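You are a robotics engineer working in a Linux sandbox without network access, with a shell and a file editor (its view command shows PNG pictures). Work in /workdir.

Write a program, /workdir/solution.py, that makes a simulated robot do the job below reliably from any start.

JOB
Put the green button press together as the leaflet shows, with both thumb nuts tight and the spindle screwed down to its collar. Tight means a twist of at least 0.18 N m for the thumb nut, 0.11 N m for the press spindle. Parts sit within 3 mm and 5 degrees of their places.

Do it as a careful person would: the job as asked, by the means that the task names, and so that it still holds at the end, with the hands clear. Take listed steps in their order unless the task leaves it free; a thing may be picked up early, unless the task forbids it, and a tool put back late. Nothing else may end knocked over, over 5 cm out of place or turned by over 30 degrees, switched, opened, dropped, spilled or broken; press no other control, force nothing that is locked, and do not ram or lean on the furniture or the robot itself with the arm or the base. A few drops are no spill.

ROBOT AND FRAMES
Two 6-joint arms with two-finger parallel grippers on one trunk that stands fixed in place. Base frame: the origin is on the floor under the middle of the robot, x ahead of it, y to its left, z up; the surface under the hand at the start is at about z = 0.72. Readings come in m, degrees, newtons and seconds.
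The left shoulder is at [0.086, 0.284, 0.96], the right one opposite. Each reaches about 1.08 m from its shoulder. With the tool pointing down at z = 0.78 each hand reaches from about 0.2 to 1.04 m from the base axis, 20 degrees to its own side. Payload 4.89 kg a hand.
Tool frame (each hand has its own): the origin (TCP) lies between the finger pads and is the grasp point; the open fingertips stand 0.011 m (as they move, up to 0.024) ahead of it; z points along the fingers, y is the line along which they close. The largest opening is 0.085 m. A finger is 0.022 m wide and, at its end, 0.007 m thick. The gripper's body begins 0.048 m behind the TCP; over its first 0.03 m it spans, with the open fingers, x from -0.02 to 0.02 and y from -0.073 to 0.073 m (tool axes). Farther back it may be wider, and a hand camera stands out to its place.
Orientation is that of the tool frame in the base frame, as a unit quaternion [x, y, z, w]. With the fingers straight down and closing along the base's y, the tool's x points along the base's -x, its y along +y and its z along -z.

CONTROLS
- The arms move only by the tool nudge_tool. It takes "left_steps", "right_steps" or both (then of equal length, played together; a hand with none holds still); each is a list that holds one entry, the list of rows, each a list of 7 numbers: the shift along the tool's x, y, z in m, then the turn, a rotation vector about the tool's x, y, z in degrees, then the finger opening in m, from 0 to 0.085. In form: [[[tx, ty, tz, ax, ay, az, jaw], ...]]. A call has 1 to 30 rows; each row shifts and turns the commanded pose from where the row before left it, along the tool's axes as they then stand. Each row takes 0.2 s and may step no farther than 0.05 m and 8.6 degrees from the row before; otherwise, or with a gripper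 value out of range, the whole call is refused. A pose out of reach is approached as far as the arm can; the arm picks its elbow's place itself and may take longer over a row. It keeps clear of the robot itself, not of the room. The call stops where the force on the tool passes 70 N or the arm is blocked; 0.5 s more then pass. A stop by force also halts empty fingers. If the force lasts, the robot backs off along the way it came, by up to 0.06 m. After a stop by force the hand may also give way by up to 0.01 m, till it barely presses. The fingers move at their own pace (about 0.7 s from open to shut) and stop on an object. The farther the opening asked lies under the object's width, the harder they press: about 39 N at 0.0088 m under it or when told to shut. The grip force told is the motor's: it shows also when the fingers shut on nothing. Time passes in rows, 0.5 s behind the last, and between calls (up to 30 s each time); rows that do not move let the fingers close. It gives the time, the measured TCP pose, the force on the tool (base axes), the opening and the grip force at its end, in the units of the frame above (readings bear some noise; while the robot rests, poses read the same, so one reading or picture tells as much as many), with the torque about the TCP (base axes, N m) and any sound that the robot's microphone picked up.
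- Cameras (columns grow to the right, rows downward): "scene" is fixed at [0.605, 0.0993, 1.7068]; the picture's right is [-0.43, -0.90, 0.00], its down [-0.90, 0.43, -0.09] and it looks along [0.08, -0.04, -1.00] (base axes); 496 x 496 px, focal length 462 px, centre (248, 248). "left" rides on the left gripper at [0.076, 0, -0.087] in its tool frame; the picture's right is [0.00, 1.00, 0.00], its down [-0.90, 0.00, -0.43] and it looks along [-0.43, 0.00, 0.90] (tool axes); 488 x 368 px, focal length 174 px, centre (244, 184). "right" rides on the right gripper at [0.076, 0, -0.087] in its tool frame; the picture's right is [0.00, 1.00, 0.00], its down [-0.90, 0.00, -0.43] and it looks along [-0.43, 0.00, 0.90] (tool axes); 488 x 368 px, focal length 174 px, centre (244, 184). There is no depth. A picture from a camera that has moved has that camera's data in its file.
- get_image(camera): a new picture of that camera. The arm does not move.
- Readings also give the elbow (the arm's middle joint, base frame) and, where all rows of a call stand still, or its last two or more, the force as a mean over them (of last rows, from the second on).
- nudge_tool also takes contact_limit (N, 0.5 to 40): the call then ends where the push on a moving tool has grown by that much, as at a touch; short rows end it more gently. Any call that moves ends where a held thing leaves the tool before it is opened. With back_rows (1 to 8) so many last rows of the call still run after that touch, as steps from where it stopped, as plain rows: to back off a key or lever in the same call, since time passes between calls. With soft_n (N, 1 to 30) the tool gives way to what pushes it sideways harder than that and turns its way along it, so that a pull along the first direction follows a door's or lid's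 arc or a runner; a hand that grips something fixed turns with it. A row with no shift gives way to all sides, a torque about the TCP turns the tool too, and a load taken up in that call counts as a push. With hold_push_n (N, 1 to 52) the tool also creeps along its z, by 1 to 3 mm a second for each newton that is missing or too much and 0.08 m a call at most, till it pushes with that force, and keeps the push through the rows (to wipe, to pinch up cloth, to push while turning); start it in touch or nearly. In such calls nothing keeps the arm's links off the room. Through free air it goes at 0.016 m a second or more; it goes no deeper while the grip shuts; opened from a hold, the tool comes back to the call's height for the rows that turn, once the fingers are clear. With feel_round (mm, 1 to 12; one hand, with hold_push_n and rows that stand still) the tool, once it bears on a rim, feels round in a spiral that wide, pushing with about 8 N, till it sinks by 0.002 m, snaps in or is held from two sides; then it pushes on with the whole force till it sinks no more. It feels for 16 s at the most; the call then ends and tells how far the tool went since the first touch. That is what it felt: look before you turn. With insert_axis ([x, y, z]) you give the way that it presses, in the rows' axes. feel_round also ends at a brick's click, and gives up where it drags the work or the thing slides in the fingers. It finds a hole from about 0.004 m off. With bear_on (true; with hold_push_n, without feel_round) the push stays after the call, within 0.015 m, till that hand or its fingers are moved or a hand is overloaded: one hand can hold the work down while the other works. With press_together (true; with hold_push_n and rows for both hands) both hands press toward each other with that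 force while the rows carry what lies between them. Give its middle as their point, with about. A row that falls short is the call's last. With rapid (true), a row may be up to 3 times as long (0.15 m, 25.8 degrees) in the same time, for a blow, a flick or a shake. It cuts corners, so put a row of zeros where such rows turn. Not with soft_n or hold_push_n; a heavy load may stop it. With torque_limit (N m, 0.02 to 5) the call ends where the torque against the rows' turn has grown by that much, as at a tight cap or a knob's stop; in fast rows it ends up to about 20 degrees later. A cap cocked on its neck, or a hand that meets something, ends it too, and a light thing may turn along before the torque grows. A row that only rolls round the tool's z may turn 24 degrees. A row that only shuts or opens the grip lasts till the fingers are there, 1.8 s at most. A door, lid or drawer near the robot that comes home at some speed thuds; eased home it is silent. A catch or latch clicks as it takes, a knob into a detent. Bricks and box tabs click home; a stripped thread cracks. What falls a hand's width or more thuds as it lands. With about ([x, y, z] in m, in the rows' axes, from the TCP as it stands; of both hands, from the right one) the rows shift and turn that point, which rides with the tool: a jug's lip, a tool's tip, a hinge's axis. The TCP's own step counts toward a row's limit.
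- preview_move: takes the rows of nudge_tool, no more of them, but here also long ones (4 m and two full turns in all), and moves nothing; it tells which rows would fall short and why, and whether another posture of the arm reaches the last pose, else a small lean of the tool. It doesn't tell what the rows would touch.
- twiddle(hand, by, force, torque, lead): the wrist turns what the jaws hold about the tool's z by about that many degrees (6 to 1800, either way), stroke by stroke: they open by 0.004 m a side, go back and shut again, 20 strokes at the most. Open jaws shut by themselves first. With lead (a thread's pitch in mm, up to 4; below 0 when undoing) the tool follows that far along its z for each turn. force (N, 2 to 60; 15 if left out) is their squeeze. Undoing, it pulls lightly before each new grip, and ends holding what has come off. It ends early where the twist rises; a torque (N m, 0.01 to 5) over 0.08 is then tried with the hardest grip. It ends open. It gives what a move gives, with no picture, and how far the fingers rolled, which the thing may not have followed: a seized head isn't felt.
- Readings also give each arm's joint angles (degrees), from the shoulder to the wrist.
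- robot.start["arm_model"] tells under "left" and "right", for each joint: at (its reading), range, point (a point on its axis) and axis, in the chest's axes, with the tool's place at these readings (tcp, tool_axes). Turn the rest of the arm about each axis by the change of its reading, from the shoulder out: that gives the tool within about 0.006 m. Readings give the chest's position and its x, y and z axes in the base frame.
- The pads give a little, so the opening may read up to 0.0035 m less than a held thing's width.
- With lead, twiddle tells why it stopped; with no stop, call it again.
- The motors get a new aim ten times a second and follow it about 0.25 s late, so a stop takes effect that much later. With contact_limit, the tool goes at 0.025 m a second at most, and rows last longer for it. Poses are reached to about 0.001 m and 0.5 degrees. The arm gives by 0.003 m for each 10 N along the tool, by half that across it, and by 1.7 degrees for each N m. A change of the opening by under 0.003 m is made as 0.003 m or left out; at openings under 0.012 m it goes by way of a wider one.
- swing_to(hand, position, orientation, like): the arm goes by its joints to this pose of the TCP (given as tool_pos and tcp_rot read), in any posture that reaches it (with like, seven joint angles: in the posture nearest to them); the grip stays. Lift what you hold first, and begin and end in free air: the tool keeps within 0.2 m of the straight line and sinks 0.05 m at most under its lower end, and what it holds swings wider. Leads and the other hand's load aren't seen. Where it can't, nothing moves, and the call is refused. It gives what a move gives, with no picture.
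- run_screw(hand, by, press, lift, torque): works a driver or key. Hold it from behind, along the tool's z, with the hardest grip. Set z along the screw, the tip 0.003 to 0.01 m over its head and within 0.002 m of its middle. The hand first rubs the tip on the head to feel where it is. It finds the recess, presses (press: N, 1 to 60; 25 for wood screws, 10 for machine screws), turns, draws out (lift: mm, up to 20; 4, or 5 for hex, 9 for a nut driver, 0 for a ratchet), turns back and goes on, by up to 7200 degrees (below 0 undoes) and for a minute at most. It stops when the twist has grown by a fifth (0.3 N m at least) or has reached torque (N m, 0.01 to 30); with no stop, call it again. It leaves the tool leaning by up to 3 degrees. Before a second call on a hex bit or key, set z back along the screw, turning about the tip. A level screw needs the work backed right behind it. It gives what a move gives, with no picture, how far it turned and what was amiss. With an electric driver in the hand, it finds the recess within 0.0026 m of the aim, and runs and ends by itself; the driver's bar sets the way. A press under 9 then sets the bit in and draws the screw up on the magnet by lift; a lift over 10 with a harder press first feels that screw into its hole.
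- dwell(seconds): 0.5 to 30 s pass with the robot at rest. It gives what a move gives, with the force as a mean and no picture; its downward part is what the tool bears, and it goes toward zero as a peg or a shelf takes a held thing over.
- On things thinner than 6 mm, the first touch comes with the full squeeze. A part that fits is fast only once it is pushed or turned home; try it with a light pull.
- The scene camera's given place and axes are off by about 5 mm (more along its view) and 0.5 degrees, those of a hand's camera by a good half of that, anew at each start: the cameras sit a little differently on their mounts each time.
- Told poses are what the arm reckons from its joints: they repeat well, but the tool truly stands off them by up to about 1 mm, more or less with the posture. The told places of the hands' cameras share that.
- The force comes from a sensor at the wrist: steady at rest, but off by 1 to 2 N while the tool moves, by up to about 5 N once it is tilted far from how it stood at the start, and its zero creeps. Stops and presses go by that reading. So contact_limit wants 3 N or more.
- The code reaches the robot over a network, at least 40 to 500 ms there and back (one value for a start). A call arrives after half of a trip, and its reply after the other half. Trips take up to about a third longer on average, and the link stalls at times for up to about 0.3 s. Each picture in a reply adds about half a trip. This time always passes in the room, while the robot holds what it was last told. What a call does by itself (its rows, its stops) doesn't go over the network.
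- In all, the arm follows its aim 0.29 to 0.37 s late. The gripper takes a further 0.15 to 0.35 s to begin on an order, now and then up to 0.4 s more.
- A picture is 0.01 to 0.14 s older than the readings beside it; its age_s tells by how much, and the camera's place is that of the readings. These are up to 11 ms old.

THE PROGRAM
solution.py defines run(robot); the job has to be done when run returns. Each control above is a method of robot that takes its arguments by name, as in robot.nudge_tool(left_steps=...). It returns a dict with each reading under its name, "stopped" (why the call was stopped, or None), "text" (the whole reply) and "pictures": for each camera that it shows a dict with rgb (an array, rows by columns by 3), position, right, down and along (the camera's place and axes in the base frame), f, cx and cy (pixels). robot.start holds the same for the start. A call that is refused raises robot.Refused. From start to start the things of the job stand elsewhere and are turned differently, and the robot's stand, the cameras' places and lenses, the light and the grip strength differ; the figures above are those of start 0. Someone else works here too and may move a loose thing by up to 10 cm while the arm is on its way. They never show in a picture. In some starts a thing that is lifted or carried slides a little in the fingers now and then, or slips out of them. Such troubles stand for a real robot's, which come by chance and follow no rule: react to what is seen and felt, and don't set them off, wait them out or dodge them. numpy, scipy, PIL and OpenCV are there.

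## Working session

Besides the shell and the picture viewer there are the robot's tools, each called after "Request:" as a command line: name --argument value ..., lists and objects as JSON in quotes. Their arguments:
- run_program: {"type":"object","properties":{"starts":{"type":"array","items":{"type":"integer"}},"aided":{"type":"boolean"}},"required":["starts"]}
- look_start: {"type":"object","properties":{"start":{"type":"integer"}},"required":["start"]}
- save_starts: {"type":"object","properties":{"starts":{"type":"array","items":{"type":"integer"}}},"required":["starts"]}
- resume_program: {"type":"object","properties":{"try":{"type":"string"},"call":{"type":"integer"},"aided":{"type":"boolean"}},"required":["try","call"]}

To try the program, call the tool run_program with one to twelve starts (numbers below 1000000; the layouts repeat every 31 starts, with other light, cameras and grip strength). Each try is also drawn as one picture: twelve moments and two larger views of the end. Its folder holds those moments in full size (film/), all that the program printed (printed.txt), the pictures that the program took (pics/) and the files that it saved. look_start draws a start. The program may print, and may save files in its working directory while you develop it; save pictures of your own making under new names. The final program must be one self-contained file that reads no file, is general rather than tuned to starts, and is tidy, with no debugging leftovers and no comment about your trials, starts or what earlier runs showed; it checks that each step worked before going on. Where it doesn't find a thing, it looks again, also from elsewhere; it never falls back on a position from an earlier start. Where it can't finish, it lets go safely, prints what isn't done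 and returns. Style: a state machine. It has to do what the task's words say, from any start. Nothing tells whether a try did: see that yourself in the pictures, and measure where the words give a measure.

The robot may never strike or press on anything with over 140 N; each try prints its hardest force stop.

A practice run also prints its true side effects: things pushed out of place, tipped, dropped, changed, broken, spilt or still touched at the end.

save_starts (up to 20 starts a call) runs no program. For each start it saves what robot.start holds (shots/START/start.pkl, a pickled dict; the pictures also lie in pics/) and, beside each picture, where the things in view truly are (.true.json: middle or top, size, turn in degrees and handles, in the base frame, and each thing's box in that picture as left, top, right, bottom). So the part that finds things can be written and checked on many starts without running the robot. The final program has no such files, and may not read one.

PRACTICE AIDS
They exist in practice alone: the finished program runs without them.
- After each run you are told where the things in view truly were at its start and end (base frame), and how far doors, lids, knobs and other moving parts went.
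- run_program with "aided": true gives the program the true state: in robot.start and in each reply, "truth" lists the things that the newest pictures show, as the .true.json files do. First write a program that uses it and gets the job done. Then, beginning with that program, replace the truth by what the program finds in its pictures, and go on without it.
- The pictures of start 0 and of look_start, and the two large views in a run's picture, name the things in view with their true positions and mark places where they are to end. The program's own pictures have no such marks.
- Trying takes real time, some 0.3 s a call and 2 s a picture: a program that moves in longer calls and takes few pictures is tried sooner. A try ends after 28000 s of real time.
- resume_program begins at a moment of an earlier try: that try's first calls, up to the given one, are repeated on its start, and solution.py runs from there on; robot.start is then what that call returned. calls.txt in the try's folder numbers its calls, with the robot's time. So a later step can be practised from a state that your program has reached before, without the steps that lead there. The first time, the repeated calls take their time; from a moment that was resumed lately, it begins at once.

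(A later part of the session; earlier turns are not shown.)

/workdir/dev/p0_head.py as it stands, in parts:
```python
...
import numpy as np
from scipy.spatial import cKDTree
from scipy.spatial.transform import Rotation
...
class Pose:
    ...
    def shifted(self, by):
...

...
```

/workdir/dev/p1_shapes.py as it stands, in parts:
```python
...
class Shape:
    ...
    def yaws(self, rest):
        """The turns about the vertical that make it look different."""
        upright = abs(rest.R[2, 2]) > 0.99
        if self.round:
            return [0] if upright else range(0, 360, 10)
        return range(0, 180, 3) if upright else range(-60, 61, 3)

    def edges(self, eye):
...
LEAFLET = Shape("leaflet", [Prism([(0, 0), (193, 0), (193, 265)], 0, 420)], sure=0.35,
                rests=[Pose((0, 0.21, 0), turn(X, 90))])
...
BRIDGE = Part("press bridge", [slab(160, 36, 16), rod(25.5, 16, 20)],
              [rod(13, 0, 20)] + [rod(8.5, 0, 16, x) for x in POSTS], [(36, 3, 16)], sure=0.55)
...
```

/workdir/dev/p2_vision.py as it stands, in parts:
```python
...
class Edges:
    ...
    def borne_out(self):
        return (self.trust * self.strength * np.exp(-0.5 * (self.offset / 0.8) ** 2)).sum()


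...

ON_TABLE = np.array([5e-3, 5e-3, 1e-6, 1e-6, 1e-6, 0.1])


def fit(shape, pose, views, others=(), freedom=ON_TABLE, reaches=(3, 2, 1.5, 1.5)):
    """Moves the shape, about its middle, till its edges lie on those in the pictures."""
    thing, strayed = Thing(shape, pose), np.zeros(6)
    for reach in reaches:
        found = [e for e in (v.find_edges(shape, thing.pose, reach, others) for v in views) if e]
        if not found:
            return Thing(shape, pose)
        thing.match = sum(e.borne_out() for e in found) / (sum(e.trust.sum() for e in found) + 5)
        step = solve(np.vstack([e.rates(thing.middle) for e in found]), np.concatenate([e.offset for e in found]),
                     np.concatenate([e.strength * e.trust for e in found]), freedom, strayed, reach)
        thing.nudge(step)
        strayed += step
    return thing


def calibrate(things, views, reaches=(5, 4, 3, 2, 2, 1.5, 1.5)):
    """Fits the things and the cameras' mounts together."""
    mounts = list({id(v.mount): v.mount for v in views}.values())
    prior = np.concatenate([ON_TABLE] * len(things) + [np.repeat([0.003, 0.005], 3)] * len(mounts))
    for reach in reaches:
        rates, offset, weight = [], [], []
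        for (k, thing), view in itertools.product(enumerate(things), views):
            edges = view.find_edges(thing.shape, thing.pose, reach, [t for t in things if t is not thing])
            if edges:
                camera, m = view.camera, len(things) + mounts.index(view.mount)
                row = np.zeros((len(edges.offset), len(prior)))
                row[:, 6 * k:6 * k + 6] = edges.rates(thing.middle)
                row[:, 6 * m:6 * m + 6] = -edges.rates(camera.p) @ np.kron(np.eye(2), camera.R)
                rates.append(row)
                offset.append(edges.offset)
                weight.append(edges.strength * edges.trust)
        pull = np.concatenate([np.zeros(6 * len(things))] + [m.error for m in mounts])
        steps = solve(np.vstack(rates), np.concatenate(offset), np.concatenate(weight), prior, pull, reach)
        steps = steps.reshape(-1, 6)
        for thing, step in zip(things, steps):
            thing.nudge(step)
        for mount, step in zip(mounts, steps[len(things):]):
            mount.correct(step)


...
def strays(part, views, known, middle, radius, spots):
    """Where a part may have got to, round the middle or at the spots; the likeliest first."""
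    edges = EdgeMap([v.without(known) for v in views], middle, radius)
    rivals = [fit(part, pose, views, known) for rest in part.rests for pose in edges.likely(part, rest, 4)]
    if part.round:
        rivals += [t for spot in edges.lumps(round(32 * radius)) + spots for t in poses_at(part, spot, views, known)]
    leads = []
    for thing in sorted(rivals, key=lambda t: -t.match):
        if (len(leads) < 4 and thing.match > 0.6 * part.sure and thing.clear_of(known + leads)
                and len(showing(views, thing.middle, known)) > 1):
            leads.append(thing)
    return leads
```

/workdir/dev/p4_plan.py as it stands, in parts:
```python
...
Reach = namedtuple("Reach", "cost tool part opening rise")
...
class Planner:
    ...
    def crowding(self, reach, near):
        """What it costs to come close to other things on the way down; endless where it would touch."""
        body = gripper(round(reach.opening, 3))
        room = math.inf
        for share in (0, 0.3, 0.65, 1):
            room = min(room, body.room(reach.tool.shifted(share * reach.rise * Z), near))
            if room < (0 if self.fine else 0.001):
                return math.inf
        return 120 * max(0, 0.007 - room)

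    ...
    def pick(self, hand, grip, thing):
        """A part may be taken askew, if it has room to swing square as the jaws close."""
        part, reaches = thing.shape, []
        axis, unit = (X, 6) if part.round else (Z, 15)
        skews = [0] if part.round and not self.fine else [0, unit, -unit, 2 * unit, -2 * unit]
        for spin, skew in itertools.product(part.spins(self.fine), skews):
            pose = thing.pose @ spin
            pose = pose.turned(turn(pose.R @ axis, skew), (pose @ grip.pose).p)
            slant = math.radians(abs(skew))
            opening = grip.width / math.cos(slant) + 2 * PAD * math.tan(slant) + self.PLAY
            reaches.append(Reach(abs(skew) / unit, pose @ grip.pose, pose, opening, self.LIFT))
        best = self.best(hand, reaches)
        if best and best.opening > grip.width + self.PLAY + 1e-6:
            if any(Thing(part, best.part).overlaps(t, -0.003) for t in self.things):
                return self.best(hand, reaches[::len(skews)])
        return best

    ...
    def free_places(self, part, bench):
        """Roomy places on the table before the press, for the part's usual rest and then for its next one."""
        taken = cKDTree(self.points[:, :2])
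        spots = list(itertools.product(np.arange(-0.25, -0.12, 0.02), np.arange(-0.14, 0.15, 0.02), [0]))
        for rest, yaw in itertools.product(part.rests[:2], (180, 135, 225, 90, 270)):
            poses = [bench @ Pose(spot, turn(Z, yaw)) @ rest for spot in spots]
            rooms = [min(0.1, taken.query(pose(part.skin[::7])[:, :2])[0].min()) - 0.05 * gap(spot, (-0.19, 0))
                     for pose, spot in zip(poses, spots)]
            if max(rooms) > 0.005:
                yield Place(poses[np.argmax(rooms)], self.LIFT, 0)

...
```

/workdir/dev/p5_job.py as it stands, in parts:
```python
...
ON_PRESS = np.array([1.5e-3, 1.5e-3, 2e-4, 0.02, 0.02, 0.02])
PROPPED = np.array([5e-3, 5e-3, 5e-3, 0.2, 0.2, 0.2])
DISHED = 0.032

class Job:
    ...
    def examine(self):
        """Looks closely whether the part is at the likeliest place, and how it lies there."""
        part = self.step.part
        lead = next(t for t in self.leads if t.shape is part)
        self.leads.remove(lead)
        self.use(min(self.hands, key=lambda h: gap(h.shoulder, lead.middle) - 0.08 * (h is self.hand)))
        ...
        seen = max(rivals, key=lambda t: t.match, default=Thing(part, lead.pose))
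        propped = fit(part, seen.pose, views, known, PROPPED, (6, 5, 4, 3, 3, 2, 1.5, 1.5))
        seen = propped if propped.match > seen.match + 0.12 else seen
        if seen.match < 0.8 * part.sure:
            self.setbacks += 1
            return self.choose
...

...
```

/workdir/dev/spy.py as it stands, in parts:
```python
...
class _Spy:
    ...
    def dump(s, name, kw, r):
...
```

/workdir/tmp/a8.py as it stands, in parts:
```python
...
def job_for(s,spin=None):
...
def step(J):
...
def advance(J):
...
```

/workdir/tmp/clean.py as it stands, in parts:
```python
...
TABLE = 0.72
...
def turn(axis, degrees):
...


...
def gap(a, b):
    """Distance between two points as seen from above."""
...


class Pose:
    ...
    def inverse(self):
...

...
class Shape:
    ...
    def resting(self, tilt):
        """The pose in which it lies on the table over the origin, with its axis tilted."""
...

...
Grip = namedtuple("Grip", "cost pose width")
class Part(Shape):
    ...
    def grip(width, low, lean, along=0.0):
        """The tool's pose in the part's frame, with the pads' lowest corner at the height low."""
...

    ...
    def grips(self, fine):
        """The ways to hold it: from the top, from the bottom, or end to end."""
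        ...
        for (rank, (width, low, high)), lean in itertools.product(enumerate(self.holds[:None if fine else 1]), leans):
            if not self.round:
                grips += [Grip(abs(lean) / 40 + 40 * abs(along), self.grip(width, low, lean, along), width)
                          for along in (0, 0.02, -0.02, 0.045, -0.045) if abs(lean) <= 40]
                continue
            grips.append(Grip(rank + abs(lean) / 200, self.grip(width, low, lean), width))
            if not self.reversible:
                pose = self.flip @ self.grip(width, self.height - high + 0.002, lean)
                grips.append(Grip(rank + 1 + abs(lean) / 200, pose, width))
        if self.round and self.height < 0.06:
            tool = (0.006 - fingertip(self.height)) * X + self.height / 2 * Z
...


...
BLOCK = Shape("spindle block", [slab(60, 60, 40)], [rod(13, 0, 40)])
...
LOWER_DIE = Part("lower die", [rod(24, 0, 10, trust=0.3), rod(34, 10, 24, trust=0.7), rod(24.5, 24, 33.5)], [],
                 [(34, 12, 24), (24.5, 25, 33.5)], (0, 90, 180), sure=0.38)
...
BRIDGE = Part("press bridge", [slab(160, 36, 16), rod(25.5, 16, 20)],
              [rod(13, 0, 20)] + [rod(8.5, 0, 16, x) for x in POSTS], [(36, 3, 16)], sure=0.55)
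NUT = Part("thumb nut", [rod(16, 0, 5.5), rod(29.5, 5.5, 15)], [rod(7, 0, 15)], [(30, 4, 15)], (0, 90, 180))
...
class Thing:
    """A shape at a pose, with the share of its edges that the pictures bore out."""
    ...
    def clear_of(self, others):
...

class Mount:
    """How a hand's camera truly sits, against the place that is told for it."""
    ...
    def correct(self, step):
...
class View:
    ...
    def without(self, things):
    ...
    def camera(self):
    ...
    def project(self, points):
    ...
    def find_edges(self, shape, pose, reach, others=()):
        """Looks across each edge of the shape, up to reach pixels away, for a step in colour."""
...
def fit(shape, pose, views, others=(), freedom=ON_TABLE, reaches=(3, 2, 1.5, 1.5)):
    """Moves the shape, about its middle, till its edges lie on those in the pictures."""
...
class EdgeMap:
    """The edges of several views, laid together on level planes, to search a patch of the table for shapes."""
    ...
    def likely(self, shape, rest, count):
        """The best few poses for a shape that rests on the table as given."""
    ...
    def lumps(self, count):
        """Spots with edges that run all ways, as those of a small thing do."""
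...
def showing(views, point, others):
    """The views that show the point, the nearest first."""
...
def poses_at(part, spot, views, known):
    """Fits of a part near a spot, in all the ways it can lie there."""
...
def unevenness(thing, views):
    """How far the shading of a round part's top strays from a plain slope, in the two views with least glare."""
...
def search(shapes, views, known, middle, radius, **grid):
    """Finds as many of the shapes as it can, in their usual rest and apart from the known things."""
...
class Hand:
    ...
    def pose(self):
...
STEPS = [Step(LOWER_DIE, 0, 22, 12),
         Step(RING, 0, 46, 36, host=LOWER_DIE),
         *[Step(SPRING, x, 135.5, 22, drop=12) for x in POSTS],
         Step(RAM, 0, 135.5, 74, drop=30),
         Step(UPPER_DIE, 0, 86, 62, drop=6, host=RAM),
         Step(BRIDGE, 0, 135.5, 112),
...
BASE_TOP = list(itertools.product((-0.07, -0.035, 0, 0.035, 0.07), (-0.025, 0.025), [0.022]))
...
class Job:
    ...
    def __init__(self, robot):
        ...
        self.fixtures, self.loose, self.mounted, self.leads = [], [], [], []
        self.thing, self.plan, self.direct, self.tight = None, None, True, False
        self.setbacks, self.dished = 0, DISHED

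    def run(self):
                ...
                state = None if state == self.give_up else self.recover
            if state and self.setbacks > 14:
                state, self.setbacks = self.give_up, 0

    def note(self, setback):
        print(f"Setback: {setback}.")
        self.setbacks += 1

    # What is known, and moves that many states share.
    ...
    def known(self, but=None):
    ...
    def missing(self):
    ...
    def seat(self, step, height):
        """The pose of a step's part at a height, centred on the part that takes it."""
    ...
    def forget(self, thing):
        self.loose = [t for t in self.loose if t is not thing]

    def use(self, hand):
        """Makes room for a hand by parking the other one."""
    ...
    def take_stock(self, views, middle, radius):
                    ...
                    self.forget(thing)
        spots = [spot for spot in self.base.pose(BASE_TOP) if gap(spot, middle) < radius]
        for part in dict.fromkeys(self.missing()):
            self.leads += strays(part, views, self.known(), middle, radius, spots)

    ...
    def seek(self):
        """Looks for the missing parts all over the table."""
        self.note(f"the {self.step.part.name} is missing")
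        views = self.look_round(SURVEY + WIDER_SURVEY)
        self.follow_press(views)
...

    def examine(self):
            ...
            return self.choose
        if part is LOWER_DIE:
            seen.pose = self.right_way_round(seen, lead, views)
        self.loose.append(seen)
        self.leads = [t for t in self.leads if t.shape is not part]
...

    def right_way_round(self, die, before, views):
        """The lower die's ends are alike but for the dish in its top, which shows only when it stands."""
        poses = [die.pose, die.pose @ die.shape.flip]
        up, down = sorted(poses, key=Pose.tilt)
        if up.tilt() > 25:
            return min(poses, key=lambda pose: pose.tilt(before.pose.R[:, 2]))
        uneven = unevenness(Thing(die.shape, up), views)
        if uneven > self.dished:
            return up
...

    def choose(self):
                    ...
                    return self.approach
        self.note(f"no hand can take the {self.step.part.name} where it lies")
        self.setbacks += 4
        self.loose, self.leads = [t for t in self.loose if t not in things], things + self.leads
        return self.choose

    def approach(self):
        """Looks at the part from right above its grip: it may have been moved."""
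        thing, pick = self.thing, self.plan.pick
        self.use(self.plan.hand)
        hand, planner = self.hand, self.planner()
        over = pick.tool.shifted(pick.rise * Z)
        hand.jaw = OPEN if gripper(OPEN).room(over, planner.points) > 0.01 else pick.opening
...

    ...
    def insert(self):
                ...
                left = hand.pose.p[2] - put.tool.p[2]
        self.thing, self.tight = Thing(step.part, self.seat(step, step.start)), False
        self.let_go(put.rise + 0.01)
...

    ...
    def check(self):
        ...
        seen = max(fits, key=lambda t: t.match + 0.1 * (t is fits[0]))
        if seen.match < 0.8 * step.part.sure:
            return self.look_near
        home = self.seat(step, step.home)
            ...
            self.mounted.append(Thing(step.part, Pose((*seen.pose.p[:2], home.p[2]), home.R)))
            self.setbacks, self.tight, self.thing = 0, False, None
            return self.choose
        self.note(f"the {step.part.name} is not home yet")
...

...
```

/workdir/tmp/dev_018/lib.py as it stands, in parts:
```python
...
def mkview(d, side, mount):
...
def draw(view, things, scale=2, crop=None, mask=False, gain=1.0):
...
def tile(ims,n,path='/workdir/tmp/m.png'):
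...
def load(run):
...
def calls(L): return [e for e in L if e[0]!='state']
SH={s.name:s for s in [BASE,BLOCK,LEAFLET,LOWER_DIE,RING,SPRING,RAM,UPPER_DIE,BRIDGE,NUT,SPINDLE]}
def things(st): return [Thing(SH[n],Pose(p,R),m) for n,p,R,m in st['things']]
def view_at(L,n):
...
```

View /workdir/tmp/m.png

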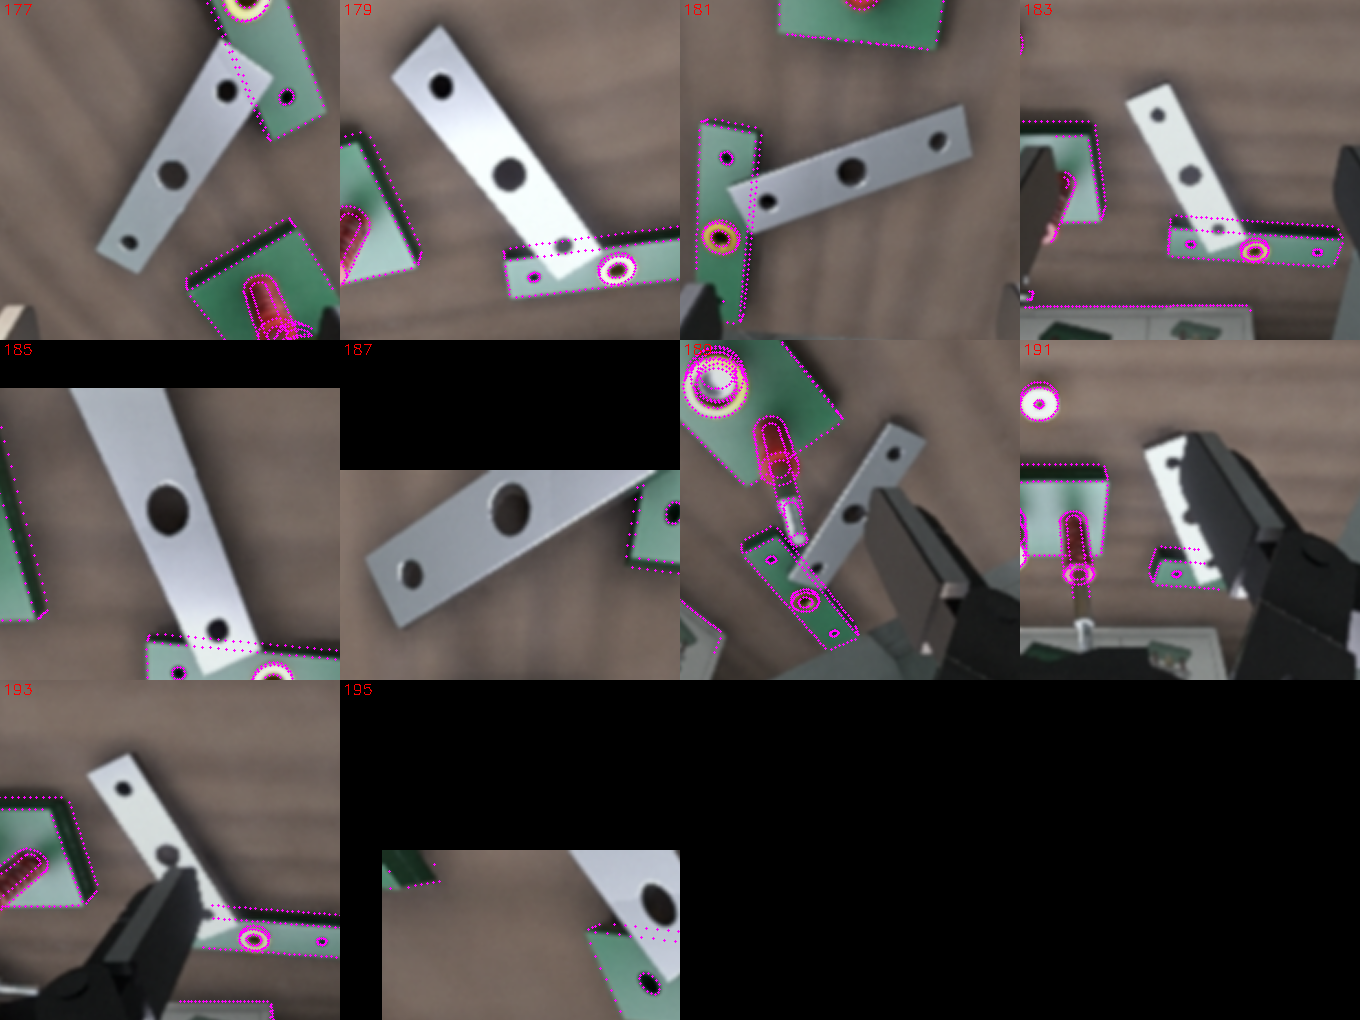

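```bash
cd /workdir; cat tmp/d3.py | head -20; cat > tmp/f1.py <<'E'
# builds tmp/falls2.pkl: cases (run, n, part, known, mounts, calls of views, middle, truth)
exec(open('/workdir/dev/lib.py').read())
cases=[]
for run in sorted(os.path.basename(p) for p in glob.glob('/workdir/runs/02*_*')):
    if not os.path.exists(f'/workdir/runs/{run}/log.pkl'): continue
    L=load(run); C=calls(L); sts=[(b,d) for a,b,d in L if a=='state']
    if 'truth' not in C[0][2]: continue
    for k,(b,d) in enumerate(sts[:-1]):
        if b!='look_near': continue
        n0,n1=d['n'],sts[k+1][1]['n']; ns=[n for n in range(n0+1,n1+1) if C[n][0]=='get_image']
        if len(ns)<3: continue
        part=STEPS[d['mounted']].part; K=[t for t in things(d)]
        tr=[t for n in ns[::-1] for t in C[n][2]['truth'] if t['name']==part.name and not any(q.shape is part and gap(q.middle,t['centre'])<0.012 for q in K)]
        side=C[ns[0]][1]['camera']
        cases.append(dict(run=run,n=n0,part=part.name,things=d['things'],mounts=d['mounts'],mounted=d['mounted'],middle=np.array(C[n0][2][side+'_tool_pos']),truth=tr[0] if tr else None,
            shots=[(side,{k:v for k,v in C[n][2].items() if k.startswith(side+'_') or k=='pictures'}) for n in ns]))
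S=pickle.load(open('/workdir/tmp/fall.pkl','rb'))
pairs=[i for i,s in enumerate(S) if s['what']=='near' and i+1<len(S) and S[i+1]['what']=='close']
for i in pairs:
    s,c=S[i],S[i+1]; K=list(s['things'])
    for j in pairs:
        if j<i and S[j]['run']==s['run']:
            cc=S[j+1]; part=SH[cc['part']]
            for k,t in enumerate(things(s)):
                if t.shape is part and gap(t.middle,cc['at'])<0.002 and cc['truth']['tilt']>20 and part.round:
                    p=Pose((*cc['at'][:2],TABLE),turn(Z,cc['truth']['yaw']+90))@part.resting(cc['truth']['tilt']); K[k]=(part.name,p.p,p.R,.5)
    cases.append(dict(run=s['run'],n=i,part=s['part'],things=K,mounts=s['mounts'],mounted=0,middle=np.array(s['at']),truth=c['truth'],shots=s['shots']))
pickle.dump(cases,open('/workdir/tmp/falls2.pkl','wb')); print(len(cases))
import collections; print(collections.Counter((c['part'],c['truth'] and c['truth']['tilt']) for c in cases))
E
python3 tmp/f1.py
```

```text
exec(open('/workdir/dev/lib.py').read())
S=pickle.load(open('/workdir/tmp/fall.pkl','rb'))
def views(s):
    M={}
    for k,side in enumerate(('left','right')): M[side]=Mount(); M[side].correct(s['mounts'][k])
    return [mkview(d,side,M[side]) for side,d in s['shots']]
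if __name__=='__main__':
    ims=[]
    for i in map(int,sys.argv[1:]):
        s=S[i]
        for v in views(s):
            im=draw(v,[],3,(s['at'],90)); cv2.putText(im,f"{i} {s.get('truth',{}).get('tilt',0)}",(2,14),0,0.5,(0,0,255),1); ims.append(im)
    tile(ims,8)
168
Counter({('die spring', 90): 31, ('thumb nut', 180): 18, ('lower die', 0): 15, ('ram plate', 0): 14, ('press bridge', 0): 12, ('upper die', 78): 9, ('die ring', 0): 8, ('lower die', 90): 8, ('thumb nut', 0): 8, ('press spindle', 72): 7, ('die ring', 180): 5, ('die spring', 0): 5, ('lower die', 180): 5, ('die ring', 90): 5, ('upper die', 0): 3, ('press spindle', 180): 3, ('upper die', 180): 3, ('press spindle', 73): 1, ('ram plate', 6): 1, ('die spring', 180): 1, ('thumb nut', 90): 1, ('die ring', 6): 1, ('press spindle', 74): 1, ('press bridge', 171): 1, ('thumb nut', 60): 1, ('ram plate', 10): 1})
```

```bash
cd /workdir; cat > tmp/f2.py <<'E'
exec(open('/workdir/dev/lib.py').read())
from multiprocessing import Pool
import scipy.linalg
CS=pickle.load(open('/workdir/tmp/falls2.pkl','rb'))
def views(s):
    M={}
    for k,side in enumerate(('left','right')): M[side]=Mount(); M[side].correct(s['mounts'][k])
    return [mkview(d,side,M[side]) for side,d in s['shots']]
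def banded(v,K,w=3):
    view=copy.copy(v); view.open=v.open.copy()
    for t in K:
        P,T,_=t.shape.edges(t.pose.inverse()(v.camera.p))
        e=[v.project(t.pose(P+k*T))[0] for k in(-.003,.003)]
        cv2.polylines(view.open,np.int32(np.round(np.stack(e,1))),False,0,w)
    return view
def measures(t,V,K):
    V=showing(V,t.middle,[])[:4]
    f=[e for e in (v.find_edges(t.shape,t.pose,1.5,K) for v in V) if e]
    if not f: return 0,0
    n=np.vstack([e.rate[:,:2] for e in f]); n/=np.linalg.norm(n,axis=1,keepdims=True)+1e-9
    tr=np.concatenate([e.trust for e in f]); b=np.concatenate([e.trust*e.strength*np.exp(-.5*(e.offset/.8)**2) for e in f])
    return b.sum()/(tr.sum()+5), scipy.linalg.eigvalsh((n.T*b)@n,(n.T*tr)@n+2.5*np.eye(2))[0]
def one(i):
    c=CS[i]; part=SH[c['part']]; V=views(c); K=things(c); middle=c['middle']
    if not c['truth'] or not part.round: return None
    edges=EdgeMap([v.without(K) for v in V],middle,.25)
    spots=[s for s in K[0].pose(BASE_TOP) if gap(s,middle)<.25]
    R=[fit(part,pose,V,K) for rest in part.rests for pose in edges.likely(part,rest,4)]
    R+=[t for spot in edges.lumps(8)+spots for t in poses_at(part,spot,V,K)]
    R=[t for t in R if t.match>0.2 and t.clear_of(K) and len(showing(V,t.middle,K))>1]
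    B=[banded(v,K) for v in V]
    return i,part.name,c['truth']['tilt'],[(gap(t.middle,c['truth']['centre']),*measures(t,V,K),*measures(t,B,K)) for t in R]
if __name__=='__main__':
    cv2.setNumThreads(1)
    with Pool(2) as P: R=[r for r in P.map(one,range(len(CS)),1) if r]
    pickle.dump(R,open('/workdir/tmp/f2.pkl','wb'))
E
time python3 tmp/f2.py; cat > tmp/f3.py <<'E'
import pickle,numpy as np
R=pickle.load(open('/workdir/tmp/f2.pkl','rb'))
for name in sorted({r[1] for r in R}):
    print(name)
    for k,lab in enumerate(('mean','worst','band','bandworst'),1):
        T=[max([x[k] for x in r[3] if x[0]<.012],default=0) for r in R if r[1]==name]; F=[max([x[k] for x in r[3] if x[0]>.04],default=0) for r in R if r[1]==name]
        print(f'  {lab:10s} true low',np.sort(T)[:6].round(2),'false high',np.sort(F)[-5:].round(2),'beaten',sum(f>=t for t,f in zip(T,F)),'of',len(T))
E
python3 tmp/f3.py
```

```text
die ring
  mean       true low [0.47 0.51 0.54 0.62 0.62 0.67] false high [0.44 0.44 0.46 0.51 0.51] beaten 0 of 19
  worst      true low [0.44 0.49 0.5  0.58 0.61 0.64] false high [0.24 0.25 0.26 0.26 0.27] beaten 0 of 19
  band       true low [0.47 0.51 0.54 0.62 0.62 0.68] false high [0.41 0.44 0.44 0.46 0.51] beaten 0 of 19
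  bandworst  true low [0.44 0.49 0.5  0.58 0.61 0.61] false high [0.24 0.25 0.26 0.26 0.27] beaten 0 of 19
die spring
  mean       true low [0.   0.   0.   0.   0.25 0.4 ] false high [0.44 0.47 0.48 0.49 0.49] beaten 7 of 37
  worst      true low [0.   0.   0.   0.   0.18 0.33] false high [0.35 0.37 0.4  0.4  0.41] beaten 6 of 37
  band       true low [0.   0.   0.   0.   0.25 0.4 ] false high [0.44 0.47 0.48 0.49 0.49] beaten 7 of 37
  bandworst  true low [0.   0.   0.   0.   0.14 0.33] false high [0.35 0.37 0.4  0.4  0.41] beaten 6 of 37
lower die
  mean       true low [0.   0.   0.   0.19 0.26 0.28] false high [0.33 0.34 0.34 0.38 0.38] beaten 4 of 28
  worst      true low [0.   0.   0.   0.17 0.18 0.24] false high [0.25 0.25 0.28 0.31 0.34] beaten 3 of 28
  band       true low [0.   0.   0.   0.19 0.26 0.28] false high [0.34 0.34 0.37 0.38 0.38] beaten 4 of 28
  bandworst  true low [0.   0.   0.   0.17 0.18 0.24] false high [0.25 0.25 0.28 0.31 0.34] beaten 3 of 28
press spindle
  mean       true low [0.   0.   0.43 0.45 0.49 0.49] false high [0.21 0.22 0.23 0.23 0.24] beaten 2 of 12
  worst      true low [0.   0.   0.38 0.42 0.42 0.43] false high [0.12 0.17 0.18 0.22 0.22] beaten 2 of 12
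  band       true low [0.   0.   0.44 0.45 0.49 0.49] false high [0.03 0.15 0.2  0.22 0.23] beaten 2 of 12
  bandworst  true low [0.   0.   0.39 0.42 0.42 0.45] false high [0.03 0.08 0.17 0.22 0.22] beaten 2 of 12
thumb nut
  mean       true low [0.   0.41 0.42 0.53 0.56 0.58] false high [0.4  0.41 0.42 0.43 0.61] beaten 1 of 28
  worst      true low [0.   0.4  0.4  0.53 0.53 0.56] false high [0.29 0.3  0.3  0.33 0.34] beaten 1 of 28
  band       true low [0.   0.35 0.41 0.53 0.56 0.58] false high [0.41 0.42 0.43 0.44 0.61] beaten 1 of 28
  bandworst  true low [0.   0.31 0.4  0.53 0.53 0.56] false high [0.29 0.3  0.3  0.33 0.34] beaten 1 of 28
upper die
  mean       true low [0.   0.   0.44 0.6  0.63 0.64] false high [0.34 0.34 0.35 0.36 0.41] beaten 2 of 15
  worst      true low [0.   0.   0.27 0.53 0.59 0.6 ] false high [0.28 0.29 0.3  0.3  0.35] beaten 3 of 15
  band       true low [0.   0.   0.47 0.6  0.64 0.64] false high [0.34 0.34 0.36 0.36 0.41] beaten 2 of 15
  bandworst  true low [0.   0.   0.29 0.53 0.59 0.6 ] false high [0.27 0.28 0.3  0.3  0.35] beaten 3 of 15
real	7m59.558s
user	15m29.978s
sys	0m14.681s
```

```bash
cd /workdir; cat > tmp/f4.py <<'E'
__name__='x'; exec(open('/workdir/tmp/f2.py').read())
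R=pickle.load(open('/workdir/tmp/f2.pkl','rb'))
for i,name,tilt,rv in R:
    T=max([x[2] for x in rv if x[0]<.012],default=0); F=max([(x[2],x[1],x[4],x[0]) for x in rv if x[0]>.04],default=(0,0,0,0)); c=CS[i]
    if T<0.3 or F[0]>0.33: print(i,c['run'],name,tilt,c['truth']['centre'],'d',round(gap(c['middle'],c['truth']['centre']),2),'true',round(T,2),'false',np.round(F,2))
E
python3 tmp/f4.py
```

```text
0 020_start17 lower die 0 [0.788, -0.058, 0.759] d 0.03 true 0.27 false [0 0 0 0]
5 020_start17 press spindle 73 [0.97, 0.223, 0.735] d 0.31 true 0 false [0 0 0 0]
13 020_start23 lower die 90 [0.877, -0.003, 0.737] d 0.13 true 0.17 false [0.05 0.17 0.01 0.18]
14 020_start24 lower die 90 [0.921, 0.03, 0.737] d 0.02 true 0.24 false [0 0 0 0]
15 020_start24 lower die 0 [0.69, 0.019, 0.737] d 0.1 true 0 false [0.07 0.21 0.01 0.14]
17 020_start24 die spring 90 [0.829, 0.317, 0.012] d 0.24 true 0 false [0.24 0.26 0.01 0.22]
18 020_start24 die spring 90 [0.829, 0.317, 0.012] d 0.24 true 0 false [0.26 0.26 0.   0.22]
19 020_start24 die spring 90 [0.829, 0.317, 0.012] d 0.29 true 0 false [0.27 0.28 0.   0.22]
37 020_start29 lower die 90 [0.451, -0.049, 0.017] d 0.34 true 0 false [0.07 0.19 0.01 0.37]
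44 020_start4 lower die 90 [0.531, -0.071, 0.737] d 0.27 true 0 false [0.25 0.27 0.25 0.17]
45 020_start4 lower die 90 [0.524, 0.02, 0.737] d 0.03 true 0.27 false [0.16 0.21 0.16 0.14]
54 019_start1 die spring 90 [0.61, 0.012, 0.732] d 0.07 true 0.18 false [0.26 0.27 0.01 0.12]
72 019_start22 upper die 180 [0.681, -0.093, 0.737] d 0.07 true 0.74 false [0.35 0.37 0.35 0.22]
75 019_start22 thumb nut 180 [0.546, -0.161, 0.727] d 0.24 true 0 false [0.21 0.25 0.   0.32]
92 019_start24 upper die 78 [0.929, -0.232, 0.733] d 0.2 true 0 false [0.24 0.26 0.24 0.26]
99 019_start25 lower die 90 [0.511, 0.157, 0.737] d 0.01 true 0.18 false [0.17 0.29 0.17 0.27]
110 019_start26 die spring 90 [0.673, -0.132, 0.732] d 0.07 true 0.49 false [0.41 0.47 0.41 0.2 ]
112 019_start26 upper die 78 [0.888, 0.016, 0.733] d 0.08 true 0.27 false [0.3  0.36 0.3  0.33]
119 019_start27 lower die 180 [0.796, -0.243, 0.737] d 0.08 true 0.63 false [0.34 0.35 0.34 0.19]
131 019_start29 thumb nut 180 [0.721, -0.189, 0.727] d 0.1 true 0.62 false [0.33 0.35 0.33 0.27]
144 019_start3 die spring 90 [0.646, 0.277, 0.732] d 0.39 true 0 false [0.4  0.41 0.4  0.51]
145 019_start3 thumb nut 0 [0.623, -0.148, 0.727] d 0.0 true 0.81 false [0.34 0.37 0.34 0.29]
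146 019_start3 press spindle 72 [0.541, 0.06, 0.736] d 0.04 true 0 false [0.17 0.2  0.17 0.12]
150 019_start30 die spring 0 [0.523, -0.004, 0.746] d 0.0 true 0.82 false [0.37 0.44 0.37 0.18]
160 019_start5 die spring 90 [0.594, 0.027, 0.732] d 0.06 true 0.44 false [0.35 0.49 0.35 0.21]
162 019_start5 upper die 78 [0.597, 0.023, 0.733] d 0.16 true 0 false [0.29 0.35 0.1  0.1 ]
164 019_start5 die spring 90 [0.527, 0.137, 0.732] d 0.04 true 0.33 false [0.4  0.47 0.4  0.14]
```

```bash
cd /workdir; cat > tmp/f5.py <<'E'
__name__='x'; exec(open('/workdir/tmp/f2.py').read())
ims=[]
for i in map(int,sys.argv[1:]):
    c=CS[i]
    for v in views(c)[:3]:
        im=draw(v,things(c),3,(c['truth']['centre'],110)); cv2.putText(im,f"{i} {c['truth']['tilt']}",(2,14),0,0.5,(0,0,255),1); ims.append(im)
tile(ims,6)
E
python3 tmp/f5.py 15 146 162 92 13 54 99 112
```

```text
(no output)
```

View /workdir/tmp/m.png

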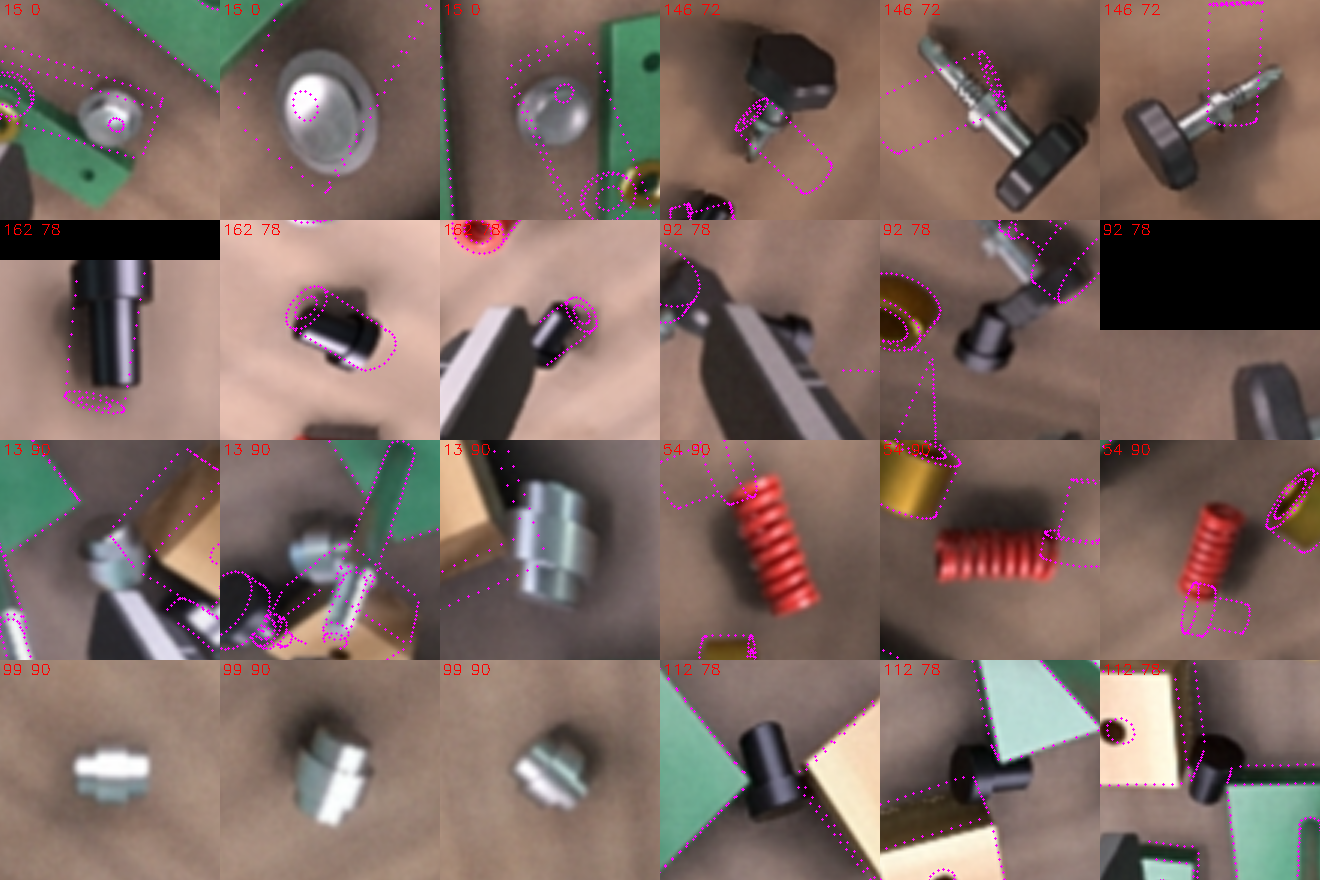

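```bash
cd /workdir; cat > tmp/f6.py <<'E'
__name__='x'; exec(open('/workdir/tmp/f2.py').read())
out={}
for run in sorted(os.path.basename(p) for p in glob.glob('/workdir/runs/020_*')):
    L=load(run); C=calls(L); sts=[(b,d) for a,b,d in L if a=='state']
    for k,(b,d) in enumerate(sts[:-1]):
        if b!='examine': continue
        d2=sts[k+1][1]; ns=[n for n in range(d['n']+1,d2['n']+1) if C[n][0]=='get_image']
        part=STEPS[d['mounted']].part; V=[view_at(L,n) for n in ns]
        new=[t for t in things(d2) if t.shape is part and not any(np.allclose(t.pose.p,q.pose.p) for q in things(d))]
        if not new or len(V)<3: continue
        t=new[0]; K=[q for q in things(d2) if gap(q.middle,t.middle)>1e-6]
        true=any(q['name']==part.name and np.linalg.norm(t.middle-q['centre'])<.008 for n in ns for q in C[n][2]['truth'])
        m=measures(t,V,K); out.setdefault((part.name,true),[]).append(f'{m[0]*100:.0f}/{m[1]*100:.0f}'+('L' if 30<t.pose.tilt()<150 else ''))
for k in sorted(out): print(k,*out[k])
E
python3 tmp/f6.py
```

```text
('die ring', True) 73/70 74/73 74/72 75/73 62/62 60/58 62/61 75/73 80/78
('die spring', False) 34/15L 39/28L 37/23L 39/36L 79/77
('die spring', True) 48/37L 81/80 71/69 61/50L 51/42L 79/78 52/41L 78/77 56/40L 50/37L 79/78 82/81 43/37L 67/63 54/40L 76/75
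('lower die', True) 65/59 56/54 49/46L 52/49 59/58 42/37L 61/59 59/57 60/57 51/48 48/46 62/60 69/67 57/54 48/44L 60/58 37/35L 40/38 36/34L 53/51
('press bridge', True) 85/85
('press spindle', True) 48/43L 47/42L
('ram plate', True) 81/79 81/80 86/84
('thumb nut', True) 65/64 65/62 65/62 64/63 65/63 80/79 52/51 50/48L 73/72 50/48 42/41L 74/73
('upper die', True) 77/74 78/75 69/66L 80/79
```

```bash
cd /workdir; cp -r dev tmp/dev_020; python3 - <<'E'
import re
def sub(f,a,b,n=1):
    s=open(f).read(); assert s.count(a)>=1,(f,a); open(f,'w').write(s.replace(a,b) if n==0 else s.replace(a,b,n))
f='dev/p1_shapes.py'
sub(f,'''        upright = abs(rest.R[2, 2]) > 0.99
        if self.round:
            return [0] if upright else range(0, 360, 10)
        return range(0, 180, 3) if upright else range(-60, 61, 3)
''','''        upright = abs(rest.R[2, 2]) > 0.999
        if self.round:
            return [0] if upright else range(0, 360, 10)
        return range(-60, 61, 3) if self is LEAFLET else range(0, 180 if upright else 360, 3)
''')
f='dev/p2_vision.py'
sub(f,'''        return (self.trust * self.strength * np.exp(-0.5 * (self.offset / 0.8) ** 2)).sum()
''','''        return self.trust * self.strength * np.exp(-0.5 * (self.offset / 0.8) ** 2)
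''')
sub(f,'sum(e.borne_out() for e in found)','sum(e.borne_out().sum() for e in found)')
sub(f,'''ON_TABLE = np.array([5e-3, 5e-3, 1e-6, 1e-6, 1e-6, 0.1])
''','''ON_TABLE = np.array([5e-3, 5e-3, 1e-6, 1e-6, 1e-6, 0.1])
PROPPED = np.array([5e-3, 5e-3, 5e-3, 0.2, 0.2, 0.2])
''')
sub(f,'''def calibrate(''','''def fit_propped(shape, pose, views, others):
    return fit(shape, pose, views, others, PROPPED, (6, 5, 4, 3, 3, 2, 1.5, 1.5))


def weakest_match(thing, views, others):
    """The match in the direction where it is worst: low where a straight edge was mistaken for the thing."""
    borne, whole = np.zeros((2, 2)), 2.5 * np.eye(2)
    for edges in filter(None, (v.find_edges(thing.shape, thing.pose, 1.5, others) for v in views)):
        across = edges.rate[:, :2] / (np.linalg.norm(edges.rate[:, :2], axis=1, keepdims=True) + 1e-9)
        borne, whole = borne + across.T * edges.borne_out() @ across, whole + across.T * edges.trust @ across
    return eigvalsh(borne, whole)[0]


def calibrate(''')
sub(f,'''    edges = EdgeMap([v.without(known) for v in views], middle, radius)
    rivals = [fit(part, pose, views, known) for rest in part.rests for pose in edges.likely(part, rest, 4)]
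    if part.round:
        rivals += [t for spot in edges.lumps(round(32 * radius)) + spots for t in poses_at(part, spot, views, known)]
''','''    edges = EdgeMap([v.without(known if part.round else [t for t in known if t.shape is LEAFLET]) for v in views],
                    middle, radius)
    rivals = [fit(part, pose, views, known) for rest in part.rests for pose in edges.likely(part, rest, 4)]
    if part.round:
        rivals += [t for spot in edges.lumps(round(32 * radius)) + spots for t in poses_at(part, spot, views, known)]
    elif not any(t.match > 0.75 and t.clear_of(known) for t in rivals):
        rivals += [fit_propped(part, pose, views, known)
                   for tilt in (6, 12, 20) for pose in edges.likely(part, part.resting(tilt), 4)]
''')
sub('dev/p0_head.py','from scipy.spatial import cKDTree','from scipy.linalg import eigvalsh\nfrom scipy.spatial import cKDTree')
f='dev/p5_job.py'
sub(f,'PROPPED = np.array([5e-3, 5e-3, 5e-3, 0.2, 0.2, 0.2])\n','')
sub(f,'fit(part, seen.pose, views, known, PROPPED, (6, 5, 4, 3, 3, 2, 1.5, 1.5))','fit_propped(part, seen.pose, views, known)')
sub(f,'''        if seen.match < 0.8 * part.sure:
            self.setbacks += 1''','''        if weakest_match(seen, views, known) < 0.77 * part.sure:
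            self.setbacks += 1''')
E
cat > tmp/f7.py <<'E'
__name__='x'; exec(open('/workdir/tmp/f2.py').read())
def one(i):
    c=CS[i]; part=SH[c['part']]; V=views(c); K=things(c); t0=time.time(); tr=c['truth']
    f=strays(part,V,K,c['middle'],.25,[])
    fl=fit_propped(part,f[0].pose@part.flip.shifted(-0.004*Z),V,K).match if f and part is BRIDGE else 0
    return f"{i} {c['part'][:5]} t{tr['tilt']} z{tr['centre'][2]} | "+' '.join(f"{t.match:.2f}({np.linalg.norm(t.middle-tr['centre'])*1000:.0f}mm t{t.pose.tilt():.0f})" for t in f[:3])+f' flipped {fl:.2f} {time.time()-t0:.0f}s'
cv2.setNumThreads(1); one.__module__='__main__'
with Pool(2) as P: print('\n'.join(P.map(one,[i for i,c in enumerate(CS) if not SH[c['part']].round and c['truth']],1)))
E
python3 tmp/f7.py
```

```text
11 ram p t6 z0.735 | 0.86(2mm t7) flipped 0.00 3s
23 ram p t0 z0.726 | 0.83(1mm t0) flipped 0.00 0s
35 ram p t0 z0.726 | 0.75(1mm t1) flipped 0.00 3s
40 ram p t0 z0.726 | 0.88(1mm t0) flipped 0.00 0s
41 press t0 z0.73 | 0.89(1mm t0) flipped 0.84 0s
57 ram p t0 z0.726 | 0.85(2mm t0) flipped 0.00 0s
58 press t0 z0.73 | 0.85(1mm t0) flipped 0.81 0s
67 ram p t0 z0.726 | 0.92(1mm t0) flipped 0.00 0s
68 press t0 z0.73 | 0.87(1mm t0) flipped 0.82 0s
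77 ram p t0 z0.726 | 0.84(1mm t0) flipped 0.00 0s
78 press t0 z0.73 | 0.84(1mm t0) flipped 0.78 0s
87 ram p t0 z0.726 | 0.80(1mm t0) flipped 0.00 0s
88 press t0 z0.73 | 0.77(0mm t0) flipped 0.70 0s
97 ram p t0 z0.726 | 0.88(1mm t0) flipped 0.00 0s
98 press t171 z0.738 | 0.60(3mm t9) flipped 0.77 3s
107 ram p t0 z0.726 | 0.79(1mm t0) flipped 0.00 0s
108 press t0 z0.73 | 0.78(1mm t0) flipped 0.73 0s
117 ram p t0 z0.726 | 0.91(0mm t0) flipped 0.00 0s
118 press t0 z0.73 | 0.90(0mm t0) flipped 0.89 0s
127 ram p t0 z0.726 | 0.74(1mm t1) flipped 0.00 3s
128 press t0 z0.73 | 0.79(1mm t0) flipped 0.72 0s
137 ram p t10 z0.74 | 0.83(1mm t10) flipped 0.00 3s
138 press t0 z0.73 | 0.86(1mm t0) flipped 0.88 0s
147 ram p t0 z0.726 | 0.89(1mm t0) flipped 0.00 0s
148 press t0 z0.73 | 0.78(1mm t0) flipped 0.76 0s
157 ram p t0 z0.726 | 0.86(1mm t0) flipped 0.00 0s
158 press t0 z0.73 | 0.89(0mm t0) flipped 0.89 0s
166 ram p t0 z0.726 | 0.87(1mm t0) flipped 0.00 0s
167 press t0 z0.73 | 0.85(1mm t0) flipped 0.78 0s
```

```bash
cd /workdir; cat > tmp/ed.py <<'E'
def sub(f,a,b):
    f='/workdir/dev/'+{0:'p0_head',1:'p1_shapes',2:'p2_vision',3:'p3_motion',4:'p4_plan',5:'p5_job'}[f]+'.py'
    s=open(f).read(); assert s.count(a)==1,(f,s.count(a),a); open(f,'w').write(s.replace(a,b))
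E
python3 - <<'E'
exec(open('/workdir/tmp/ed.py').read())
sub(1,'''            if not self.round:
                grips += [Grip(abs(lean) / 40 + 40 * abs(along), self.grip(width, low, lean, along), width)
                          for along in (0, 0.02, -0.02, 0.045, -0.045) if abs(lean) <= 40]
                continue
            grips.append(Grip(rank + abs(lean) / 200, self.grip(width, low, lean), width))
            if not self.reversible:
                pose = self.flip @ self.grip(width, self.height - high + 0.002, lean)
                grips.append(Grip(rank + 1 + abs(lean) / 200, pose, width))
''','''            for along in [0] if self.round else (0, 0.02, -0.02, 0.045, -0.045):
                cost = rank + abs(lean) / (200 if self.round else 40) + 40 * abs(along)
                grips.append(Grip(cost, self.grip(width, low, lean, along), width))
                if len(self.rests) > 1 and not self.reversible:
                    pose = self.flip @ self.grip(width, self.height - high + 0.002, lean, along)
                    grips.append(Grip(cost + 1, pose, width))
''')
sub(1,'''[(36, 3, 16)], sure=0.55)''','''[(36, 3, 16)], (0, 90, 180),
              sure=0.55)''')
sub(4,'''            if room < (0 if self.fine else 0.001):''','''            if room < (-0.002 if self.fine else 0.001):''')
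sub(4,'''reaches.append(Reach(abs(skew) / unit, pose''','''reaches.append(Reach(abs(skew) / (3 if part.round else 15), pose''')
sub(4,'''for the part's usual rest and then for its next one."""''','''for the part's usual rest and then for its others."""''')
sub(4,'''part.rests[:2], (180''','''part.rests[:None if self.fine else 2], (180''')
sub(5,'''        self.loose = [t for t in self.loose if t is not thing]
''','''        self.loose = [t for t in self.loose if t is not thing]
        self.fixtures = [t for t in self.fixtures if t is not thing]
''')
sub(5,'''        spots = [spot for spot in self.base.pose(BASE_TOP) if gap(spot, middle) < radius]
        for part in dict.fromkeys(self.missing()):
''','''        if not any(t.shape is BLOCK for t in self.fixtures):
            self.fixtures += search([BLOCK], views, self.known(), middle, radius)
        spots = [spot for spot in self.base.pose(BASE_TOP) if gap(spot, middle) < radius]
        for part in sorted(dict.fromkeys(self.missing()), key=lambda p: p.round):
''')
sub(5,'''        self.note(f"the {self.step.part.name} is missing")
''','''        self.note(f"the {self.step.part.name} is missing", 3)
''')
sub(5,'''    def note(self, setback):
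        print(f"Setback: {setback}.")
        self.setbacks += 1
''','''    def note(self, setback, weight=1):
        print(f"Setback: {setback}.")
        self.setbacks += weight
''')
sub(5,'''        self.note(f"no hand can take the {self.step.part.name} where it lies")
        self.setbacks += 4
''','''        self.note(f"no hand can take the {self.step.part.name} where it lies", 5)
''')
sub(5,'self.setbacks > 14','self.setbacks > 18')
sub(5,'''self.thing, self.plan, self.direct, self.tight = None, None, True, False
''','''self.thing, self.plan = None, None
        self.direct, self.placed, self.tight = True, False, False
''')
sub(5,'''        thing, pick = self.thing, self.plan.pick
        self.use(self.plan.hand)
''','''        thing, pick = self.thing, self.plan.pick
        self.placed, self.tight = False, False
        self.use(self.plan.hand)
''')
sub(5,'self.thing, self.tight = Thing(step.part, self.seat(step, step.start)), False','self.thing, self.placed = Thing(step.part, self.seat(step, step.start)), True')
sub(5,'if seen.match < 0.8 * step.part.sure:\n            return self.look_near','if seen.match < (0.8 if self.placed else 1.1) * step.part.sure:\n            return self.look_near')
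sub(5,'''            self.setbacks, self.tight, self.thing = 0, False, None
''','''            self.setbacks, self.placed, self.tight, self.thing = 0, False, False, None
''')
sub(5,'''        if part is LOWER_DIE:
            seen.pose = self.right_way_round(seen, lead, views)
''','''        if part in (LOWER_DIE, BRIDGE):
            seen.pose = self.right_way_round(seen, lead, views)
''')
sub(5,'''    def right_way_round(self, die, before, views):
        """The lower die's ends are alike but for the dish in its top, which shows only when it stands."""
        poses = [die.pose, die.pose @ die.shape.flip]
        up, down = sorted(poses, key=Pose.tilt)
        if up.tilt() > 25:
            return min(poses, key=lambda pose: pose.tilt(before.pose.R[:, 2]))
        uneven = unevenness(Thing(die.shape, up), views)
''','''    def right_way_round(self, thing, before, views):
        """Tells top from bottom by the bridge's bush or the dish in the lower die; these show only from above."""
        part = thing.shape
        up, down = sorted([thing.pose, thing.pose @ part.flip], key=Pose.tilt)
        if up.tilt() > 25:
            return min(up, down, key=lambda pose: pose.tilt(before.pose.R[:, 2]))
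        if part is BRIDGE:
            up, down = (thing if pose is thing.pose else fit_propped(part, pose, views, self.known())
                        for pose in (up, down))
            return down.pose if down.match > up.match + 0.05 else up.pose
        uneven = unevenness(Thing(part, up), views)
''')
E
python3 tmp/a8.py 28 11:0 11:90 11:180 11:270 23 9 13 0; cat > tmp/b1.py <<'E'
__name__='x'; exec(open('/workdir/tmp/a8.py').read())
for s in (0,9,13,28):
    J=job_for(s)
    for k in range(6): J.thing=None; advance(J)
    b=[t for t in J.loose if t.shape is BRIDGE][0]; b.pose=b.pose@BRIDGE.flip; t0=time.time(); print(s,step(J),time.time()-t0)
E
python3 tmp/b1.py
```

```text
28 r40/40:3.2 r40/40:5.8 r16/16:1.4 l16/16:1.3 l32/32:4.6 r24/24:1.9 l40/40:4.1 r16/16:1.2 l16/16:1.3 r32/40:2.5 11
11:0          r15/60:4.6w22 10
11:90          r48/24:2.6 0
11:180          l28/24:3.9>r32/40:2.4 0
11:270          l42/32:2.8 0
23 l0/0:0.7 r40/40:3.6 l0/0:0.6 l0/0:0.6 l24/24:4.4 l0/0:0.5 l0/0:0.8 l0/0:0.4 l0/0:0.5 l40/32:2.5 5
9 r0/0:0.6 r0/0:0.4 r0/0:0.8 r0/0:0.7 r8/8:1.4 r16/16:1.4 l24/24:3.6 r0/0:0.5 r0/0:0.5 r40/32:2.4 4
13 l0/0:0.7 r8/8:0.8 r8/8:0.9 l16/16:1.2 l0/0:0.7 r16/16:1.5 l0/0:0.5 r24/24:2.0 r8/8:1.2 r40/32:2.5 4
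0 r0/0:0.7 l0/0:0.3 l0/0:0.6 l0/0:0.6 l0/0:0.7 l0/0:0.5 l0/0:0.7 r8/8:0.9 r0/0:0.4 l40/32:2.4 4Traceback (most recent call last):
  File "/workdir/tmp/b1.py", line 3, in <module>
    J=job_for(s)
  File "<string>", line 9, in job_for
  File "/workdir/dev/p0_head.py", line 22, in turn
    return cv2.Rodrigues(math.radians(degrees) * np.asarray(axis, float))[0]
                         ~~~~~~~~~~~~^^^^^^^^^
TypeError: must be real number, not NoneType
```

```bash
cd /workdir; python3 - <<'E'
exec(open('/workdir/tmp/ed.py').read())
sub(5,'''            up, down = (thing if pose is thing.pose else fit_propped(part, pose, views, self.known())
                        for pose in (up, down))
''','''            up, down = (fit_propped(part, pose, views, self.known()) for pose in (up, down))
''')
E
sed -i 's/J=job_for(s)$/J=job_for(s,0.)/' tmp/b1.py; python3 tmp/b1.py
```

```text
0 l32/58:4.8>l45/45:4.2>l0/0:0.5 1.8088476657867432
9 r45/45:5.5>r45/45:4.3>r0/0:0.6 1.9649345874786377
13 r32/58:4.6>l66/24:4.1>l0/0:0.6 1.8059756755828857
28 l32/58:5.0>l30/30:4.2>l30/30:4.2>l30/30:4.2>l30/30:4.2>LOOP 3.855654001235962
```

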